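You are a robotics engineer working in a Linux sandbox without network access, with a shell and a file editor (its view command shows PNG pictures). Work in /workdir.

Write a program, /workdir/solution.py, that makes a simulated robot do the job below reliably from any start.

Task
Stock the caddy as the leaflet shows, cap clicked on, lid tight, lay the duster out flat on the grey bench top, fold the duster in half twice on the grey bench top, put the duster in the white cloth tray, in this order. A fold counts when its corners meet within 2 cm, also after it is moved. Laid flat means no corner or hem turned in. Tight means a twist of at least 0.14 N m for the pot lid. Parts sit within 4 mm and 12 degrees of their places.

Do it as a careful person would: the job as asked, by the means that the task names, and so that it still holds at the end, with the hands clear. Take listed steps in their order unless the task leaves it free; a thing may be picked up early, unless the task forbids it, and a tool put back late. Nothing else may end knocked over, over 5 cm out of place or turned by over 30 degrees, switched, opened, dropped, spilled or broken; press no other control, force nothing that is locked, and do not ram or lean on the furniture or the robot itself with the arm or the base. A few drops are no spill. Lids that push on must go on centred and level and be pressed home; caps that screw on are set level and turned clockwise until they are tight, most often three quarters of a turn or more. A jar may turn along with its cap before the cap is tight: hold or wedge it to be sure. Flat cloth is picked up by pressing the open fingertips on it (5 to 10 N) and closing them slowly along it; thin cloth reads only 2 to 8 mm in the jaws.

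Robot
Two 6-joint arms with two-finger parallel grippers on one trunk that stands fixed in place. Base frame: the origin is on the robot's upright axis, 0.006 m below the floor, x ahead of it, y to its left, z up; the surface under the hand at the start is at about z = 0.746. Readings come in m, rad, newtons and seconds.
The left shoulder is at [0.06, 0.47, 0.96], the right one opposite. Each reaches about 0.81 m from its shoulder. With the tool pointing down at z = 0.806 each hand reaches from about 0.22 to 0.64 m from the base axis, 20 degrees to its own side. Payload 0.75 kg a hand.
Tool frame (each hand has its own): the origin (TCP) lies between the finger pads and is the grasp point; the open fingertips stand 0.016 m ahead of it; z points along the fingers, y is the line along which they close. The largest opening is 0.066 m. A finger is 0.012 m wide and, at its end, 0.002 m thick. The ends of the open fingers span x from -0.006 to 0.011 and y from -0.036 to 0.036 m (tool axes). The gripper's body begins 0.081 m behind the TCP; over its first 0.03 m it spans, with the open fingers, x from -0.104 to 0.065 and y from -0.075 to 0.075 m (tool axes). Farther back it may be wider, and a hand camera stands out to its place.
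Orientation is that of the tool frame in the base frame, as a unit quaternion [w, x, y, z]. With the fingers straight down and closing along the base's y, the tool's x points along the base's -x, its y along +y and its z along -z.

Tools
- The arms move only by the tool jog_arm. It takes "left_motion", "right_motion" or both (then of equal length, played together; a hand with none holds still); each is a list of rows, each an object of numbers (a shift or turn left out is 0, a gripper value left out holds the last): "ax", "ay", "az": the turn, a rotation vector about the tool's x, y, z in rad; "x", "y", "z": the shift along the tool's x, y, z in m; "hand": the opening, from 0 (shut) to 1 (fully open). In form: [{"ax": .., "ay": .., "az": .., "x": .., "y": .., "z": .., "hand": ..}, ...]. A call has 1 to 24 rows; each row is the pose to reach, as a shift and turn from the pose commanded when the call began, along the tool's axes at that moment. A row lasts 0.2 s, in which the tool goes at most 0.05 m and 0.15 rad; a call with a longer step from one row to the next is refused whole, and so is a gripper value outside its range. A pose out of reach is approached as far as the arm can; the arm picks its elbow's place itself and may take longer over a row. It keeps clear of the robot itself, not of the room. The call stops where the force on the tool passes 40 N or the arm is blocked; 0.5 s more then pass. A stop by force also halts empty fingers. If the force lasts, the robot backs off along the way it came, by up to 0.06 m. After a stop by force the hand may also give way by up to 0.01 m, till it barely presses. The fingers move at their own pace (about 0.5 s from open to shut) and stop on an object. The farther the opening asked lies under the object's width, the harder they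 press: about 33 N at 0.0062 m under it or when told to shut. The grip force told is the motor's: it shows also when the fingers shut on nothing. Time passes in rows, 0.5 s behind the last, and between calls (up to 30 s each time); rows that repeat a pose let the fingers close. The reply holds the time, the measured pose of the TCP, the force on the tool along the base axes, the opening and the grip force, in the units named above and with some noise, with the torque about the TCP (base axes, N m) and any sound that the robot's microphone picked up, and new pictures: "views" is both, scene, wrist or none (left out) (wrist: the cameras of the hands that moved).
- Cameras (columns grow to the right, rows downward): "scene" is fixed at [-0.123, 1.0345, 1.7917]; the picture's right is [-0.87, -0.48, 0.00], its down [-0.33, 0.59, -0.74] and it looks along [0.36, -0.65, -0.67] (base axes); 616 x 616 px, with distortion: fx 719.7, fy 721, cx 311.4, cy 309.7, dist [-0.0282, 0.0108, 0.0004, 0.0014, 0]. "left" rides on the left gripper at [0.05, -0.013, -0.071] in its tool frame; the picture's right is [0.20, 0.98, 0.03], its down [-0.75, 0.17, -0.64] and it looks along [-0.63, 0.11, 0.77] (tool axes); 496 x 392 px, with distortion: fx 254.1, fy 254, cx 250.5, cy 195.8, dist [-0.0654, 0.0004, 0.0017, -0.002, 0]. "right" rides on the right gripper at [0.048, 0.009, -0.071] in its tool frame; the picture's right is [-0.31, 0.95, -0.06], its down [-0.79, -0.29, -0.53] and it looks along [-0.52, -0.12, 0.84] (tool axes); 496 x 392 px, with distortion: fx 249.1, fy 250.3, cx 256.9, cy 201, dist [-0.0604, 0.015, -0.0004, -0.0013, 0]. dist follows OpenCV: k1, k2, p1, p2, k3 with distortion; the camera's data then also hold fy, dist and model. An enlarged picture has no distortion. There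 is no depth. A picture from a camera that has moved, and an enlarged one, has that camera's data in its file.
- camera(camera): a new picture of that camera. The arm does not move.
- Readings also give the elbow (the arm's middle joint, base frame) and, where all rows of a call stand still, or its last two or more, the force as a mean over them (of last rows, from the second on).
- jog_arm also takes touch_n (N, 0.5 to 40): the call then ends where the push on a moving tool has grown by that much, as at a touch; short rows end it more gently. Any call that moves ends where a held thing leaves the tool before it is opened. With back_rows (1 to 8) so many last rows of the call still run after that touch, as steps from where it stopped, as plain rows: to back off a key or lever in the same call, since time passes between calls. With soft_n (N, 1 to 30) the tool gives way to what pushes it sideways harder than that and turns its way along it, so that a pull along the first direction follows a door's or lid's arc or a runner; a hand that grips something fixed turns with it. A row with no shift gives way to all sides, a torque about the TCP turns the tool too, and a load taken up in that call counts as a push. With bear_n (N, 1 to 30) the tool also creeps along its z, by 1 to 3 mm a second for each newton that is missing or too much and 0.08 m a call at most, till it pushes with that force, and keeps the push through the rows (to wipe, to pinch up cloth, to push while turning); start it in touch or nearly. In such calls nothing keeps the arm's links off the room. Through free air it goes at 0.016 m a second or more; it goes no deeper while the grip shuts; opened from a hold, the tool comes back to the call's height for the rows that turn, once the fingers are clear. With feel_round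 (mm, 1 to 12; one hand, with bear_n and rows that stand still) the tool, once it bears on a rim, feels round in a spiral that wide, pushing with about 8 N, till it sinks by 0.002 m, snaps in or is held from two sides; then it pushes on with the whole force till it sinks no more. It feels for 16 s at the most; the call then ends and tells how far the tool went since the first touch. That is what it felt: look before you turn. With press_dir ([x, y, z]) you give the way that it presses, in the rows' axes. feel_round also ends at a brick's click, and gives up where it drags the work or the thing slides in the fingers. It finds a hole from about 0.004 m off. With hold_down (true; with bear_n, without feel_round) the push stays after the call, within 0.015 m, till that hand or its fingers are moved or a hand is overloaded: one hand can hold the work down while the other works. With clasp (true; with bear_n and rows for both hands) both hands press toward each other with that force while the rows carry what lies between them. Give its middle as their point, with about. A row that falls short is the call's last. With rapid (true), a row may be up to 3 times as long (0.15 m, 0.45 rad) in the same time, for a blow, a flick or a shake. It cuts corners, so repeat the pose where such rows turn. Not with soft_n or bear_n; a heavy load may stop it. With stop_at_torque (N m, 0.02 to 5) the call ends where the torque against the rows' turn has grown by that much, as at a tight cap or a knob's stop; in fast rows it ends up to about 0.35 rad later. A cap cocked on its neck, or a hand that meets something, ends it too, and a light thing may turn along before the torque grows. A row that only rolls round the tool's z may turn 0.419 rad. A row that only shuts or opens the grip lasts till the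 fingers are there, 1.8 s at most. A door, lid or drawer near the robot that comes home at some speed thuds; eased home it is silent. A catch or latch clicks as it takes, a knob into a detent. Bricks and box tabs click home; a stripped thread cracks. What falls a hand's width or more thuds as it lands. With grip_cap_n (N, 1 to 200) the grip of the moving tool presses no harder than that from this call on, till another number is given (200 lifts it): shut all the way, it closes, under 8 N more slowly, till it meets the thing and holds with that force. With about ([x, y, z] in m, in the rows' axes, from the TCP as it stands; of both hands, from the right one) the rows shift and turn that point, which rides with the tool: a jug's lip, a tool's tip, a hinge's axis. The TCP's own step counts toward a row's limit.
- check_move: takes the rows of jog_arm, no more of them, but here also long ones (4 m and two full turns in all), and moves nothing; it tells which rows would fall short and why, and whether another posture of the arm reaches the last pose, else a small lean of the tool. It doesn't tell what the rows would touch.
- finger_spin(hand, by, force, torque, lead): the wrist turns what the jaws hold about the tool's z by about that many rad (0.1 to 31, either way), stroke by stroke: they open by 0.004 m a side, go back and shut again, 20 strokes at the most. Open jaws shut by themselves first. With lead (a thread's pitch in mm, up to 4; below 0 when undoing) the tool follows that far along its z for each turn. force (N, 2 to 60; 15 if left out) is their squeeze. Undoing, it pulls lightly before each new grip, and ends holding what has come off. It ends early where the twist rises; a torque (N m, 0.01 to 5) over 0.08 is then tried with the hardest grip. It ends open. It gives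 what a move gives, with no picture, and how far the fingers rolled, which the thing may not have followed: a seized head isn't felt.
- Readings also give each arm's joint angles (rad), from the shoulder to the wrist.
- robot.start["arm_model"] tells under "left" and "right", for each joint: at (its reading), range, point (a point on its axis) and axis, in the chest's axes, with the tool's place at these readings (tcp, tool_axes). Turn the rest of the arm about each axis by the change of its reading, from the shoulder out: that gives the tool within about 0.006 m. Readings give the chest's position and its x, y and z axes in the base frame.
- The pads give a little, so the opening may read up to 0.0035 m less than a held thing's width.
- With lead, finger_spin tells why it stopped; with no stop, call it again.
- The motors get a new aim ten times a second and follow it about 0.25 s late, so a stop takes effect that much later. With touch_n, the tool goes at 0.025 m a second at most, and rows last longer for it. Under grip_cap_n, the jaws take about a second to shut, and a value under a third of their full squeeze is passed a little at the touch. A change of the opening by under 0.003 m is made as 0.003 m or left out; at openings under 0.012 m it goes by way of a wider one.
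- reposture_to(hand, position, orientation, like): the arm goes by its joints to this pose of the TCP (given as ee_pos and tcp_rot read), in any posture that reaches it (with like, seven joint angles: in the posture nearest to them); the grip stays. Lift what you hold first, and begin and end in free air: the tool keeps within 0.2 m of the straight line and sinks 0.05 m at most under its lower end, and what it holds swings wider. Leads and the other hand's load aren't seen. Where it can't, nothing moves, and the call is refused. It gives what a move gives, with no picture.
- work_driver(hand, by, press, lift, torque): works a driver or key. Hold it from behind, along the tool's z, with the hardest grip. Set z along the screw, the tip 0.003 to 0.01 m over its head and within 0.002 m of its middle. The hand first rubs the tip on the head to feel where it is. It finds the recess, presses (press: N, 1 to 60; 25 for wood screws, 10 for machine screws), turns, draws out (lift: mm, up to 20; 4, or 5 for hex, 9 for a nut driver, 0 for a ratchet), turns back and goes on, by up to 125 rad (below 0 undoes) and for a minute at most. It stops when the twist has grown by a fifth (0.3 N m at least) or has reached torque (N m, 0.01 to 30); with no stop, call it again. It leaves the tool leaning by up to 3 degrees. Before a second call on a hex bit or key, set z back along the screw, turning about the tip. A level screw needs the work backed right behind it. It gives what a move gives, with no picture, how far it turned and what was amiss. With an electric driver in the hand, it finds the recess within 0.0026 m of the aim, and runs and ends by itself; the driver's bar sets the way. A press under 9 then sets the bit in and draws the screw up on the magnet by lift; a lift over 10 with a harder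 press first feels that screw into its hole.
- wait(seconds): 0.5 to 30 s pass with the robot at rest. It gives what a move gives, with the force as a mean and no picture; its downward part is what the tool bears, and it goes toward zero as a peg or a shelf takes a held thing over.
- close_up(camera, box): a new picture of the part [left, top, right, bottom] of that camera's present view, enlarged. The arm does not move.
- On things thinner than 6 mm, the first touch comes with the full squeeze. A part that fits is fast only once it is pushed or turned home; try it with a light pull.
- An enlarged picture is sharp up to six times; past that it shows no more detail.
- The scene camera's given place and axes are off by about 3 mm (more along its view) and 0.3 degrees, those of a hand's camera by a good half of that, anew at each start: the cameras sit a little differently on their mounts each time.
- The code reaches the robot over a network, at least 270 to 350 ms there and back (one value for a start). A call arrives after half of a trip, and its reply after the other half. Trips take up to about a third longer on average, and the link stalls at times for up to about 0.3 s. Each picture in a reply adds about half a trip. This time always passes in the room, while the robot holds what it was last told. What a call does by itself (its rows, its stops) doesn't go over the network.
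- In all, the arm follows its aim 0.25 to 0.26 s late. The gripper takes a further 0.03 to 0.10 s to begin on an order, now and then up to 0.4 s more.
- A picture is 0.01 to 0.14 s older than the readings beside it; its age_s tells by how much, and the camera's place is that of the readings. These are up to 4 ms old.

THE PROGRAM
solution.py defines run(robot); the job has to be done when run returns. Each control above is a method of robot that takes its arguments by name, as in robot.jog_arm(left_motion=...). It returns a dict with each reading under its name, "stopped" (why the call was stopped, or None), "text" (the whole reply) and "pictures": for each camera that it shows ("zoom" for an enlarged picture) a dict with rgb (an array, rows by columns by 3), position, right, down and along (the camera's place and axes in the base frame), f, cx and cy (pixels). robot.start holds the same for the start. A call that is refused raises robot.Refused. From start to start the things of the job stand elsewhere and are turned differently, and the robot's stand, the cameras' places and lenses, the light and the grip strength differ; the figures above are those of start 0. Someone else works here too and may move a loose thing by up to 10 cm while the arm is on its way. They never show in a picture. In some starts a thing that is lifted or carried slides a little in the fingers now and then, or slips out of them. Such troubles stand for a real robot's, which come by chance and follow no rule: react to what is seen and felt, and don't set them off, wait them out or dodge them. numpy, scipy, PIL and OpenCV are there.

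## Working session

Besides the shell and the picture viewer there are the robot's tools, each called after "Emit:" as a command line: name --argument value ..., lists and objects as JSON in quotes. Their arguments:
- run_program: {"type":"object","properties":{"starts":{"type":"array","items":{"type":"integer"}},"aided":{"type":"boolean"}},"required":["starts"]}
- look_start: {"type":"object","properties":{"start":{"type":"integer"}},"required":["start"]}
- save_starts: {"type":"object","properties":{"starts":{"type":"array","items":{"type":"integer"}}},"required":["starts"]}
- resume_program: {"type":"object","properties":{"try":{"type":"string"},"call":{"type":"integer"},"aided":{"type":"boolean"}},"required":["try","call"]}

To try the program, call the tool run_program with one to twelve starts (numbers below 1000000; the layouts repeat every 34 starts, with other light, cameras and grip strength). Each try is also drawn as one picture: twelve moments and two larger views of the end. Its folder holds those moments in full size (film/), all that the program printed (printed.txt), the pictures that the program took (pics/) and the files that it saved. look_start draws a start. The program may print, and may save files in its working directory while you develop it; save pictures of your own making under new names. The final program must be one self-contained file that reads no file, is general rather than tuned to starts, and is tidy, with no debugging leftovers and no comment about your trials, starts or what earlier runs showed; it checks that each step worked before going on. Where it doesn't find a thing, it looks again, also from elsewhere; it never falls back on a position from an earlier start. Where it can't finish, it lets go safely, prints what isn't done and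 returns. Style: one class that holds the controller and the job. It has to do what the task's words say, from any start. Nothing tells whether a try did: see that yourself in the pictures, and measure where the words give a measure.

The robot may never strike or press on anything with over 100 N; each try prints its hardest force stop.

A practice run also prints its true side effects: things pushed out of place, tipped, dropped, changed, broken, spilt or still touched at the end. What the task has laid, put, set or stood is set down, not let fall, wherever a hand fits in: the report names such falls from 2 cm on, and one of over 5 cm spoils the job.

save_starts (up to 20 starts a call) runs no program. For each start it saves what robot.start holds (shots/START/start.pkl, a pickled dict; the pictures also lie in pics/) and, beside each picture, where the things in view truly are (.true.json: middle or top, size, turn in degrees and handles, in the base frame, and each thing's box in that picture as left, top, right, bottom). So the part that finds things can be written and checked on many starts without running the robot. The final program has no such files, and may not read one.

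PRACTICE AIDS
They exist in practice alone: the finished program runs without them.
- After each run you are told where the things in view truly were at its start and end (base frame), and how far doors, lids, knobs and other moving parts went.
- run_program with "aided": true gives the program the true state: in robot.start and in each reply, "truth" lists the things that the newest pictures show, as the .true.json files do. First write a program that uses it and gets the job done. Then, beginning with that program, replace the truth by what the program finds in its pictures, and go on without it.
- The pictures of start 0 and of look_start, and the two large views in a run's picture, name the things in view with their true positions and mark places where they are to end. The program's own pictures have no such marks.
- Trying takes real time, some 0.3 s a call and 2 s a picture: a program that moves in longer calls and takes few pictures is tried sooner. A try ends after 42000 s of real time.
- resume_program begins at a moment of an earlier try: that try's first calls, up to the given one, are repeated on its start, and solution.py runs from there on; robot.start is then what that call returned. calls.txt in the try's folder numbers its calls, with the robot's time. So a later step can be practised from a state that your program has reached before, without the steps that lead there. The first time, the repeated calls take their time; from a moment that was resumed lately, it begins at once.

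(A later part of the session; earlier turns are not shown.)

View /workdir/tmp/o.png

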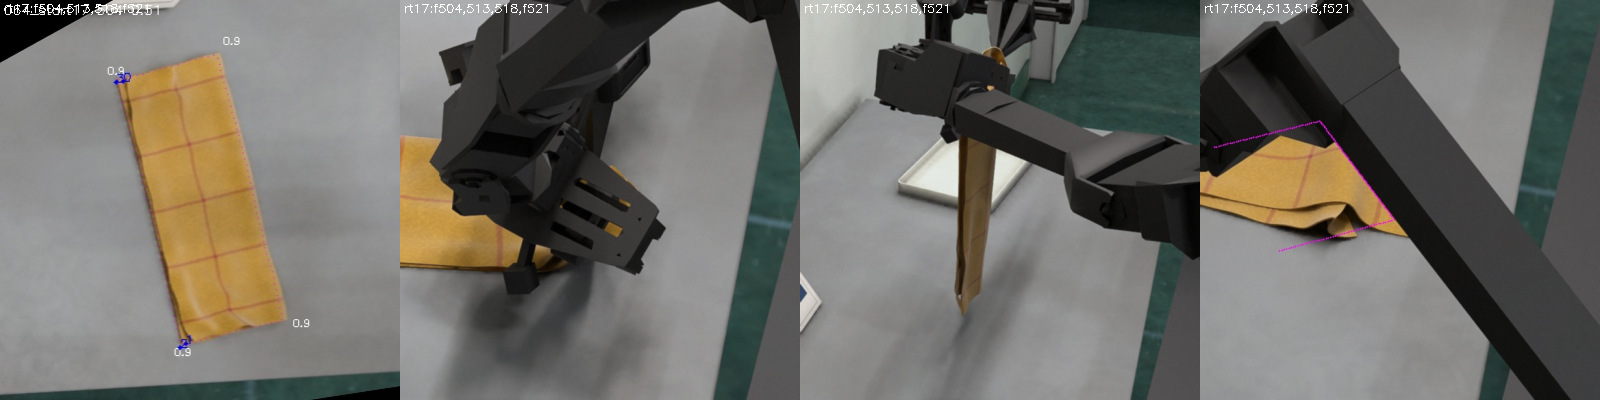

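```bash
cd /workdir && wc -l src/*.py && cat src/70_cloth.py
```

```text
   282 src/10_head.py
   433 src/20_vision.py
   185 src/30_control.py
    86 src/35_plan.py
   234 src/40_look.py
   187 src/50_find.py
   488 src/60_stock.py
   448 src/70_cloth.py
    78 src/90_job.py
  2421 total

    # ------------------------------------------------------------ room for the duster

    def towing(self, name, shift):
        """How to tow the caddy by the can or the pot's lid: (tool pose, opening) or None."""
        hand, here, skip = self.stocker, self.place["caddy"], (name, SEATS[name][0])
        holds = [self.best_hold(hand, (name, grip_of(TOW_AT[name], lean)), skip) for lean in LEANS]
        self.move_caddy(shifted(here, shift))
        options = [(ease + later - 0.5 * np.arccos(-tool[2, 2]), tool, width) for ease, tool, width in filter(None, holds)
                   for later in [self.ease(hand, shifted(tool, shift), width, skip)] if later is not None
                   and np.abs(self.posture(hand, tool) - self.posture(hand, shifted(tool, shift))).max() < 1.3]
        self.move_caddy(here)
        return max(options, key=lambda option: option[0])[1:] if options else None

    def tow_caddy(self, name, shift, tool, width):
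        hand, before = self.stocker, self.seat(name)[:3, 3]
        self.travel(hand, self.posture(hand, shifted(tool, 0.085 * UP)), width)
        self.track_caddy(self.look(hand, self.caddy_corners()))
        tool = shifted(tool, self.seat(name)[:3, 3] - before)
        self.approach(hand, tool, (0.01, 0.0))
        self.close_on(hand, name, self.seat(name))
        self.held[hand] = None
        self.lost["caddy"] = self.place["caddy"][:3, 3]
        self.slide(hand, shifted(tool, shift), 0.01, touching=True)
        self.note('towed', name, shift, (self.tool(hand) - shifted(tool, shift))[:3, 3] * 1000, self.force(hand))  #D
        self.move_caddy(shifted(self.place["caddy"], shift))
        self.slide(hand, self.tool(hand), touching=True)
        self.set_jaws(hand, width)
        self.slide(hand, shifted(self.tool(hand), 0.09 * UP))
        self.refind_caddy()
        del self.lost["caddy"]
        self.note('   now', self.place["caddy"][:3, 3], [(n, self.true(n)['centre'][2], self.true(n)['tilt'], self.true(n)['yaw']) for n in ('can', 'oil', 'cap', 'lid', 'pot', 'caddy') if self.true(n)])  #D

    def clear_site(self):
        """Choose where the duster is to lie flat, and draw the caddy aside if it is in the way."""
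        ring = np.vstack([even_ring(box_corners(part * DUSTER_SIZE)[:4], 0.0447) for part in (1.0, 0.4)])
        sites = np.array([pose(about_z(yaw), spot) for yaw in np.arange(-3, 4) * 0.1
                          for spot in level_grid(np.array([0.44, -0.02, self.level]), 0.15, 0.015).reshape(-1, 3)])
        rims = ring @ sites[:, :3, :3].transpose(0, 2, 1) + sites[:, None, :3, 3]

        def room(name, frame, enough):
            gaps = distance_to(name, frame, rims.reshape(-1, 3) + 0.003 * UP).reshape(len(sites), -1)
            return -np.maximum(enough - gaps.min(1), 0) ** 2

        reach = np.max([length(flat(sites[:, :3, 3] + sites[:, :3, :3] @ [0.11, -0.145 * SENSE[hand], 0] - SHOULDER[hand]))
                        for hand in HANDS], 0)
        merit = (sum(room(name, self.place[name], 0.07) for name in ("tray", "rest", "leaflet") if name in self.place)
                 - np.maximum(0.06 - self.bench_margin(rims).min(1), 0) ** 2 - 0.5 * np.maximum(reach - 0.58, 0) ** 2)
        caddy, options = self.place["caddy"], []
        for name, far, way in [("can", 0.0, 0.0), *itertools.product(TOW_AT, np.arange(0.04, 0.33, 0.04), np.arange(-3, 4) * 0.15)]:
            hole = np.r_[HOLES[SEATS[name][0]][:2], 0]
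            shift = far * np.sign(hole[0]) * heading(bearing(caddy[:, 0]) + way)
            ends = [shifted(caddy, shift) @ hinge(about_z(swerve), hole) for swerve in (0.0, way - hole[1] / hole[0])]
            edge = np.vstack([even_ring(self.caddy_corners(end)[:4], 0.02) for end in ends])
            if not far or (self.bench_margin(edge).min() > 0.02 and all(
                    distance_to(name, self.place[name], edge).min() > 0.025 for name in ("leaflet", "tray", "rest") if name in self.place)):
                total = merit + 0.6 * room("caddy", shifted(caddy, shift), 0.12)
                options.append((total.max() - 0.0006 * (far > 0) - 0.003 * far - 0.0008 * abs(way), name, shift, sites[total.argmax()]))
        for score, name, shift, self.site in sorted(options, key=lambda option: -option[0]):
            self.note('site', score * 1e3, shift, self.site[:3, 3], bearing(self.site[:, 0]))  #D
            if not shift.any():
                break
            towing = self.towing(name, shift)
            if towing:
                return self.tow_caddy(name, shift, *towing)

    # ------------------------------------------------------------ handling cloth

    def cloth_share(self, view, spots):
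        """How much like the duster some places on the bench look."""
        pixels = project(view, spots)
        share = sample(tint(view, "cloth"), pixels)
        for name in ("rest", "oil", "rod", "brush"):
            if name in self.place:
                hull = cv2.convexHull(project(view, self.extent(name, margin=0.004)).clip(-9999, 9999).astype(np.int32))
                share *= sample(cv2.fillConvexPoly(np.ones(view["size"][::-1], np.float32), hull, 0), pixels)
        return share * ~self.on_leaflet(view, spots.reshape(-1, 3)).reshape(share.shape)

    def see_duster(self):
        """The duster's rim on the bench: what both the scene camera and the right hand's camera see covered."""
        for half in (0.27, 0.27, 0.45, 0.3):
            centre = self.place["duster"][:3, 3]
            grid, aside = level_grid(centre + 0.002 * UP, half, 0.0015), centre - 0.09 * EY
            self.park(level_grid(centre, 0.22, 0.04).reshape(-1, 3),
                      self.outlook("right", aside, 0.4, np.pi / 2 - bearing(aside - SHOULDER["right"])))
            view, second = self.look("scene", centre + half * heading(np.arange(12) * np.pi / 6)), self.look("right")
            bare = cv2.erode(ramp(second["hsv"][..., 2], 0.55, 0.7), np.ones((5, 5))) * (1 - tint(second, "cloth"))
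            share = np.minimum(self.cloth_share(view, grid), 1 - sample(bare, project(second, grid)))
            mask = (cv2.GaussianBlur(share, (0, 0), 1) > 0.5).astype(np.uint8)
            for step in (cv2.MORPH_CLOSE, cv2.MORPH_OPEN):
                mask = cv2.morphologyEx(mask, step, np.ones((5, 5) if step == cv2.MORPH_CLOSE else (3, 3)))
            contour = max(cv2.findContours(mask, cv2.RETR_EXTERNAL, cv2.CHAIN_APPROX_NONE)[0], key=cv2.contourArea, default=None)
            if contour is None or cv2.contourArea(contour) < 3000:
                continue
            rim = even_ring(ndimage.gaussian_filter1d(grid[contour[:, 0, 1], contour[:, 0, 0]], 1, axis=0, mode="wrap"))
            rim = rim - 0.002 * UP
            self.place["duster"] = pose(np.eye(3), (rim.min(0) + rim.max(0)) / 2)
            if in_picture(view, project(view, rim), 5).all() and np.abs(rim - centre).max() < half - 0.005:
                self.cloth_note(view, rim)  #D
                return rim
        raise RuntimeError("the duster was not found")

    def tips(self, hand):
        """The pose of the fingertips."""
        return self.tool(hand) @ pose(np.eye(3), TIPS)

    def sweep(self, stops, step=0.02, widths=None, touching=True):
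        """Move the fingertips of one or both hands, in step, through some poses."""
        stops = [{hand: self.tips(hand) for hand in stops[0]}, *stops]
        moves = np.array([[six_of(inverse(a[hand]) @ b[hand]) for hand in a] for a, b in zip(stops, stops[1:])])
        rows = np.r_[0, np.cumsum(np.maximum(length(moves[..., :3]) / 0.12, length(moves[..., 3:]) / step).max(1) + 1e-6)]
        paths = {hand: [] for hand in stops[0]}
        for part, hand in itertools.product(np.interp(self.eased(rows[-1]) * rows[-1], rows, range(len(rows))), paths):
            index = min(int(part), len(moves) - 1)
            frame = between(stops[index][hand], stops[index + 1][hand], part - index)
            paths[hand].append(self.posture(hand, self.within_reach(hand, frame[:3, :3], frame[:3, 3])))
        self.follow(paths, widths, touching)

    def stance(self, hand, spot, across, moves=(), wall=None):
        """The best pose of fingertips that stand level round a spot, close along a way and can make some moves.

        A wall is a frame whose x-z plane the hand must not cross.  Gives (merit, pose) or None.
        """
        options = []
        for flip, lean in itertools.product((-1, 1), np.arange(-6, 7) * 0.14):
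            tips = pose(pointing_down(bearing(across) + flip * np.pi / 2, lean), spot)
            tools = [move @ tips @ pose(np.eye(3), -TIPS) for move in (np.eye(4), *moves)]
            if wall is not None and max((SENSE[hand] * carry(inverse(wall) @ tool, hand_points(0.02))[:, 1]).max()
                                        for tool in tools) > -0.006:
                continue
            eases = [self.ease(hand, tool, 0.05, ()) for tool in tools]
            if None not in eases and np.ptp([self.posture(hand, tool) for tool in tools], axis=0).max() < 2.6:
                options.append((np.mean(eases) - 0.6 * abs(lean) - 0.3 * SENSE[hand] * tips[1, 0], tips))
        return max(options, key=lambda option: option[0], default=None)

    def either_stance(self, spot, across, moves=()):
        """The better hand's stance round a spot."""
        options = [(*stance, hand) for hand in HANDS for stance in [self.stance(hand, spot, across, moves)] if stance]
        if not options:
            raise RuntimeError("the duster is out of reach")
        _, tips, hand = max(options, key=lambda option: option[0])
        return {hand: tips}

    def press(self, rows, widths, force):
        """Take the fingertips through rows of stances and openings while they bear on the bench."""
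        aims = {}
        for hand in rows[0]:
            path = [self.posture(hand, stances[hand] @ pose(np.eye(3), -TIPS)) for stances in rows]
            aims[hand] = self.lead(hand, path) + [self.strain(hand, q, force * ramp(i, -1, 1)) for i, q in enumerate(path)]
        self.play(aims, dict.fromkeys(aims, widths))

    def stroke(self, stances, widths, force, outward=None):
        """Move the fingertips along the cloth: both alike, or the outward one while the other stays."""
        self.press([self.raised(stances, 0.0, outward, width / 2) for width in widths], widths, force)

    def holds_cloth(self, hand):
        return 0.0008 < self.width(hand) < 0.02

    def check_hold(self, hands):
        if not all(map(self.holds_cloth, hands)):
            raise RuntimeError("the duster slipped out of the fingers")

    @staticmethod
    def raised(stances, height, moves=None, part=1.0):
        return {hand: shifted(tips, height * UP + part * (moves or {}).get(hand, 0.0)) for hand, tips in stances.items()}

    def hover_over(self, stances, width):
        goals = {hand: self.posture(hand, self.within_reach(hand, tips[:3, :3], tips[:3, 3])) for hand, tips in stances.items()}
        if len(goals) == 1:
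            return self.travel(*goals.popitem(), width)
        self.follow({hand: self.route(hand, q) for hand, q in goals.items()}, dict.fromkeys(goals, width))

    def take_aim(self, stances, rim):
        """Come over some stances and correct them by how each hand's own camera sees the duster's rim."""
        self.hover_over(self.raised(stances, 0.03, {hand: tips[:3, 2] for hand, tips in stances.items()}, -0.1), OPENING)
        edges, aimed = [(rim[::2] + 0.002 * UP, unit(np.roll(rim, -3, 0) - np.roll(rim, 3, 0))[::2], "cloth")], {}
        for hand, tips in stances.items():
            view = self.look(hand)
            frame = fit_pose([view], lambda eye: edges, np.eye(4), [0, 0, 0, 0.004, 0.004, 0], (0.016, 0.012, 0.008))[0]
            grid = level_grid(tips[:3, 3], 0.012, 0.003)
            self.note('aim', hand, frame[:2, 3] * 1000, sample(tint(view, "cloth"), project(view, grid)).mean()); self.draw(view, lambda eye: edges, frame, 'aim')  #D
            if sample(tint(view, "cloth"), project(view, grid)).mean() < 0.3:
                raise RuntimeError("the duster is not where it was")
            aimed[hand] = frame @ tips
        return aimed

    def touch_down(self, stances, width, height=0.016):
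        self.sweep([self.raised(stances, height)], 0.025, dict.fromkeys(stances, width), False)
        self.sweep([self.raised(stances, 0.002)], 0.008)

    def gather(self, stances, width, force, outward=None):
        """Shut the fingertips along the cloth: from both sides, or from outward to a finger that stays."""
        widths = np.r_[width, np.linspace(width, 0, 8)]
        self.stroke(stances, widths, force, outward)
        if max(map(self.width, stances)) > 0.012:
            self.press([stances] * 2, 0.0, force)
        self.press([self.raised(stances, 0.004)] * 2, 0.0, 0.0)
        for hand in stances: self.note('pinch', hand, width, force, self.width(hand), self.force(hand), (self.tips(hand) - stances[hand])[:3, 3] * 1000, stances[hand][:2, 3] * 1000, 'lean', np.arccos(-stances[hand][2, 2]))  #D

    def pinch(self, stances, width, force, outward=None, thickness=0.0):
        """Take hold of flat cloth; gather more of it till the fold in the jaws is so thick."""
        empty = stances
        for more in (0.0, 2.0, 4.0):
            self.touch_down(self.raised(empty, 0.0, outward, width / 2), width)
            self.gather(empty, width, force + more, outward)
            empty = {hand: tips for hand, tips in empty.items() if not self.holds_cloth(hand)}
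            if not empty:
                break
            self.stroke(empty, np.linspace(0, width, 5), 2.0, outward)
            width = min(width + 0.006, OPENING)
        self.check_hold(stances)
        for _ in range(2):
            if min(map(self.width, stances)) < thickness:
                self.press(self.raised(stances, 0.014), np.linspace(0, 0.05, 5), 0.0)
                self.gather(stances, 0.05, force)

    def rub(self, stances, frame, goal, width, force):
        """Draw and turn the fingertips, and the cloth under them, along the bench as a frame goes to a goal."""
        step = six_of(inverse(frame) @ goal)
        parts = np.r_[0, 0, self.eased(max(length(step[3:]) / 0.014, length(step[:3]) / 0.09))]
        self.touch_down(stances, width)
        self.press([{hand: between(frame, goal, part) @ inverse(frame) @ tips for hand, tips in stances.items()}
                    for part in parts], width, force)
        self.sweep([self.raised({hand: self.tips(hand) for hand in stances}, 0.07)], touching=False)

    # ------------------------------------------------------------ spreading

    def site_corner(self, hand, side, inset=0.0):
        """A corner of the site: side is -1 for the near edge and 1 for the far one."""
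        return carry(self.site, (DUSTER_SIZE / 2 - inset) * [side, -SENSE[hand], 0])

    def pull_out(self, rim):
        """Draw that end of a heap's near hem which is farther from its place toward it."""
        options = []
        for owner, hand, way in itertools.product(HANDS, HANDS, np.arange(6) * np.pi / 6):
            goal = self.site_corner(owner, -1, 0.035)
            index = (rim @ self.site[:3, :3] @ [-1.0, -0.6 * SENSE[owner], 0]).argmax()
            spot = rim[index] + 0.014 * unit(rim[index - 15] + rim[(index + 15) % len(rim)] - 2 * rim[index])
            stance = self.stance(hand, spot, heading(way), [pose(np.eye(3), part * (goal - spot)) for part in (0.5, 1.0)])
            if stance:
                options.append((stance[0] + 10 * length(goal - spot) - 0.5 * abs(heading(way) @ unit(spot - rim[index])),
                                hand, stance[1], goal - spot))
        if not options:
            raise RuntimeError("the duster is out of reach")
        _, hand, tips, move = max(options, key=lambda option: option[0])
        self.note('PULL', hand, tips[:2, 3], move[:2])  #D
        self.take_aim({hand: tips}, rim)
        self.place["duster"] = shifted(self.place["duster"], move / 2)
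        self.rub({hand: tips}, tips, shifted(tips, move), 0.012, 3.0)

    @staticmethod
    def corner_hold(hand, tips, outward, way, hanging, twist=0.0):
        """The orientation of a hand that has pinched a corner along its diagonal, as the duster lies (0) or hangs (1).

        The hem leads along a way.  A twist above zero tightens the hem, one below zero the duster's side.
        """
        aside = -SENSE[hand] * np.sign(way[0]) * np.cross(UP, way)
        diagonal = unit((1 - twist) * way + (1 + twist) * V.get("slant", 1) * aside)
        return (turn((hanging * np.pi / 2 + max(twist, 0.0)) * np.cross(way, UP))
                @ turn(hanging * np.pi / 2 * np.cross(UP, diagonal)) @ swing(outward, diagonal) @ tips[:3, :3])

    def hem_grips(self, rim):
        """The best two corners to hang the duster by: stances, the ways to the tips and the site's side; or None."""
        corners, options = rim_corners(rim), []
        for first, second in itertools.permutations(corners, 2):
            along = second[0] - first[0]
            inward = unit(np.cross(UP, along))
            beyond = -((rim - first[0]) @ inward).min()
            askew = abs(unit(along) @ self.site[:3, 0])
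            if length(along) > 0.24 + 0.07 * askew ** 2 and beyond < 0.06:
                options.append((first[3] + second[3] + 2 * np.exp(-((length(along) - 0.35) / 0.06) ** 2)
                                - 25 * beyond - 1.5 * askew ** 2 + inward @ self.site[:3, 0], first, second, inward))
        for score, first, second, inward in sorted(options, key=lambda option: -option[0])[:3]:
            side, stances, outward = -np.sign(inward @ self.site[:3, 0]), {}, {}
            ends = [(first[0], first[2], first[1], first[3]), second]
            for hand, (tip, hem, flank, square) in zip(HANDS[::-int(side)], ends):
                if square < 0.4:
                    hem, flank = unit(first[0] + second[0] - 2 * tip), inward
                spots = tip + 0.02 * hem + 0.016 * flank + np.outer(np.arange(0, 0.02, 0.002), hem + flank)
                spot, outward[hand] = spots[np.minimum(ring_depth(rim, spots), 0.012).argmax()], -unit(hem + flank)
                goal = self.site_corner(hand, side, 0.03)
                stances[hand] = self.stance(hand, spot, outward[hand], [
                    shifted(hinge(self.corner_hold(hand, np.eye(4), outward[hand], side * self.site[:3, 0], hanging), spot),
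                            goal - spot + hanging * 0.2 * (UP - side * self.site[:3, 0])) for hanging in (0, 1)])
            self.note('hem', score, side, first[0][:2], first[3], second[0][:2], second[3], [bool(s) for s in stances.values()])  #D
            if all(stances.values()):
                return {hand: stance[1] for hand, stance in stances.items()}, outward, side
        return None

    def span(self):
        return length(self.tips("left")[:3, 3] - self.tips("right")[:3, 3])

    def hem_poses(self, site, span, back, height, hanging, twist=0.0):
        """The poses of fingertips that hold a hem so far back from its place on a site, and so high."""
        poses, (stances, outward, side) = {}, self.hem
        for hand in HANDS:
            spot = carry(site, [-side * (V.get('inset', HEM_INSET) + back), -SENSE[hand] * span / 2, height])
            for part in np.linspace(hanging, 0, 8):
                poses[hand] = pose(self.corner_hold(hand, stances[hand], outward[hand], side * site[:3, 0], part, twist), spot)
                q = self.posture(hand, self.within_reach(hand, poses[hand][:3, :3], spot))
                if self.clearance(hand, q, 0.0, ("duster", "bench")) > 0.012:
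                    break
            if part < hanging: self.note('   less hanging', hand, back, height, hanging, part)  #D
        return poses

    def hang(self, rim, stances, outward, side, site, drop):
        """Lift the duster by two corners and stretch the hem between them; gives the span of the hands."""
        self.hem, ways = (stances, outward, side), {hand: V.get("ov", 1.2) * way for hand, way in outward.items()}
        self.pinch(self.raised(self.take_aim(stances, rim), 0.0, ways, -V.get("w", 0.036) / 2), V.get("w", 0.036), V.get("fh", 4.5), ways)
        self.snap('pinched', self.tips('left')[:3, 3] - 0.04 * EY, (0.2, 0.2, 0.02))  #D
        span, reached = self.span() - 0.01, 0.0
        self.place["duster"] = self.site
        self.sweep([self.raised({hand: self.tips(hand) for hand in HANDS}, 0.08),
                    self.hem_poses(site, span, 0.14, drop + 0.06, 1, -0.15)], 0.025)
        while span < 0.4 and self.span() > reached + 0.009:
            self.check_hold(HANDS)
            span, reached = span + 0.018, self.span()
            self.sweep([self.hem_poses(site, span, 0.14, drop + 0.06, 1, -0.15)])
        self.note('   span', self.span(), self.force('left'), self.force('right'))  #D
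        self.snap('hanging', self.site[:3, 3], (0.2, 0.3, drop + 0.07))  #D
        return self.span()

    def lay_hem(self, site, span, stops):
        """Bring the held hem by way of some stops to its place on a site, and stroke its corners out."""
        stops = [*stops, (0.025, 0.055, 0.6, 0.18), (0.004, 0.025, 0.35, 0.15), (0.0, 0.004, 0)]
        self.sweep([self.hem_poses(site, span, *stop) for stop in stops], 0.016)
        self.check_hold(HANDS)
        self.snap('down', site[:3, 3], (0.2, span + 0.1, 0.02))  #D
        ends, side = self.hem_poses(site, span, 0.0, 0.0, 0), self.hem[2]
        ways = {hand: unit(side * site[:3, 0] - SENSE[hand] * site[:3, 1]) for hand in HANDS}
        self.stroke(ends, np.r_[0, np.linspace(0, 0.042, 7), 0.042], 3.0, ways)
        self.sweep([self.raised(ends, 0.07, ways, 0.021)], touching=False)

    @staticmethod
    def lies_square(rim, size, slack, dent):
        """Whether a rim is that of a rectangle of this size, with no corner or side dented."""
        box = rim_box(rim)
        misfit = length(np.roll(box, -1, 0) - box) - np.tile(size, 2)
        return (slack[0] < misfit.min() and misfit.max() < slack[1]
                and length(even_ring(box)[:, None] - rim).min(1).max() < dent)

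    def spread_duster(self):
        hangs = 0
        for _ in range(8):
            rim = self.see_duster()
            self.mark('seen')  #D
            if self.lies_square(rim, DUSTER_SIZE[1::-1], (-0.011, 0.02), 0.013) or hangs == 4:
                return rim
            grips = self.hem_grips(rim)
            if grips:
                site = shifted(self.site, grips[2] * DUSTER_SIZE[0] / 2 * self.site[:3, 0])
                self.lay_hem(site, self.hang(rim, *grips, site, DUSTER_SIZE[0] - HEM_INSET), [
                    (0.31, 0.28, 1, -0.15), (0.25, 0.225, 1, -0.15), (0.17, 0.16, 1), (0.09, 0.08, 0.85, 0.18)])
                hangs += 1
            else:
                self.pull_out(rim)
        raise RuntimeError("the duster doesn't lie flat")

    # ------------------------------------------------------------ folding

    @staticmethod
    def frame_of(rim, way):
        """The middle of an oblong rim, with x along the sides that are nearest to a way."""
        box = rim_box(rim)
        sides = np.roll(box, -1, 0) - box
        along = max(unit(sides - np.roll(sides, 2, 0)), key=lambda side: side @ way)
        return pose(about_z(bearing(along)), box.mean(0))

    def swivel(self, rim, frame, goal):
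        """Slide and turn the folded duster on the bench with both hands, so that a frame on it comes to a goal."""
        moves, stances = [between(frame, goal, part) @ inverse(frame) for part in (0.5, 1.0)], {}
        for hand in HANDS:
            spot = carry(frame, -0.11 * SENSE[hand] * np.sign(frame[1, 0]) * EX)
            options = [self.stance(hand, spot, heading(way), moves) for way in np.arange(4) * np.pi / 4]
            if not any(options):
                raise RuntimeError("the duster is out of reach")
            stances[hand] = max(filter(None, options), key=lambda option: option[0])[1]
        self.take_aim(stances, rim)
        self.place["duster"] = goal
        self.rub(stances, frame, goal, 0.03, 3.0)

    def fold(self, rim, size, site):
        """Hang the duster by its near end, lay the far half down the other way up and the near half back over it.

        The loose edges come to lie at about the given site.
        """
        frame, stances, outward = self.frame_of(rim, site[:3, 0]), {}, {}
        box = carry(inverse(frame), rim_box(rim))
        for hand in HANDS:
            diagonal = np.array([-1.0, -SENSE[hand], 0.0])
            way = unit(diagonal * [1, V.get("slant", 1), 0])
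            spot = box[(box @ diagonal).argmax()] - diagonal * [V.get("ia", 0.0055), V.get("ib", 0.0055), 0] - V.get("w", 0.036) / 2 * way
            outward[hand] = frame[:3, :3] @ way
            stances[hand] = self.stance(hand, carry(frame, spot), outward[hand], [pose(np.eye(3), -0.022 * outward[hand])], frame)
        if not all(stances.values()):
            raise RuntimeError("the duster's corners are out of reach")
        drop = size[0] - HEM_INSET
        span = self.hang(rim, {hand: stance[1] for hand, stance in stances.items()}, outward, -1, site, drop)
        self.sweep([self.hem_poses(site, span, back, height, 1, -0.15) for back, height in [
            (-0.075, drop + 0.04), (-0.015, drop - 0.017), (0.065, drop - 0.082), (drop - 0.1, 0.09)]], 0.016)
        rim = even_ring(box_corners(size)[3::-1]) + [size[0] / 2, 0, 0.002]
        lying = rim[:, 0] < 0.1
        edges = [(rim[lying], unit(np.roll(rim, -1, 0) - np.roll(rim, 1, 0))[lying], "cloth")]
        views = [self.look("scene", carry(site, box_corners((0.25, size[1] + 0.1, 0))))]
        site, shares, _ = fit_pose(views, lambda eye: edges, site, [0, 0, 0.05, 0.02, 0.015, 0], (0.04, 0.025, 0.012, 0.006))
        self.draw(views[0], lambda eye: edges, site, 'cloth'); self.note('cloth hem', shares, carry(site, box_corners(size * EY)[:2])[:, :2].ravel() * 1000, self.own())  #D
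        self.lay_hem(site, span, [(0.66 * drop, 0.11, 1), (0.1, 0.1, 1), (0.06, 0.08, 0.85, 0.18)])
        self.place["duster"] = shifted(site, size[0] / 4 * site[:3, 0])

    def find_tray(self):
        """Take the tray's place and turn from above."""
        if "tray" not in self.place:
            self.locate("tray")
        guess = self.place["tray"]
        hand, outline = self.nearer_hand(guess[:3, 3]), outline_of("tray")
        views = [self.look("scene", self.extent("tray", margin=0.1))]
        if self.hover(hand, guess[:3, 3], 0.42):
            views.append(self.look(hand))
        centres = level_grid(guess[:3, 3], 0.11, 0.008).reshape(-1, 3)
        guesses = [frame @ pose(about_z(yaw), 0) for view in views for yaw in (0, np.pi / 2)
                   for _, frame in likely_poses(view, outline, centres, np.arange(0, np.pi, 0.08), 0.006)[:1]]
        score, frame = max((polish(views, outline, guess, [0, 0, 0.05, 0.008, 0.008, 0], 0 * UP) for guess in guesses),
                           key=lambda entry: entry[0])
        self.note('tray', score, self.miss('tray', frame), np.degrees(bearing(frame[:, 0])))  #D
        for view in views: self.draw(view, outline, frame, 'tray')  #D
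        self.place["tray"] = frame

    def put_away(self):
        """Take the folded duster by its last crease and draw it over the rim into the tray."""
        rim = self.see_duster()
        box, hand = rim_box(rim), self.nearer_hand(self.place["tray"][:3, 3])
        loose, _, _, middle = sorted((box + np.roll(box, 1, 0)) / 2, key=lambda spot: spot @ self.crease[:3, 0])
        crease = pose(about_z(bearing(middle - loose)), middle)
        _, spots, ways = self.towpath(crease)
        heights = 0.012 + 0.048 * ramp(length(spots - spots[-1]), 0.0, 0.12) * ramp(length(spots - spots[0]), -0.03, 0.03)
        moves = [pose(about_z(bearing(way)), spot + height * UP) @ inverse(crease) for spot, way, height in zip(spots, ways, heights)]
        stance = self.stance(hand, carry(crease, -0.02 * EX), crease[:3, 0], [shifted(moves[-1], 0.03 * UP)])
        if not stance:
            raise RuntimeError("the tray is out of reach")
        tips = self.take_aim({hand: stance[1]}, rim)[hand]
        self.pinch({hand: tips}, 0.05)
        self.place["duster"] = self.place["tray"]
        self.sweep([{hand: move @ tips} for move in moves[:10]], 0.02)
        self.look('scene', self.tips(hand)[:3, 3] - 0.06 * UP + box_corners((0.3, 0.3, 0.06))); self.note('   towing', self.own())  #D
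        self.sweep([{hand: move @ tips} for move in moves[10:]], 0.02)
        self.check_hold([hand])
        self.release({hand: moves[-1] @ tips}, ways[-1])
        self.see_duster()
```

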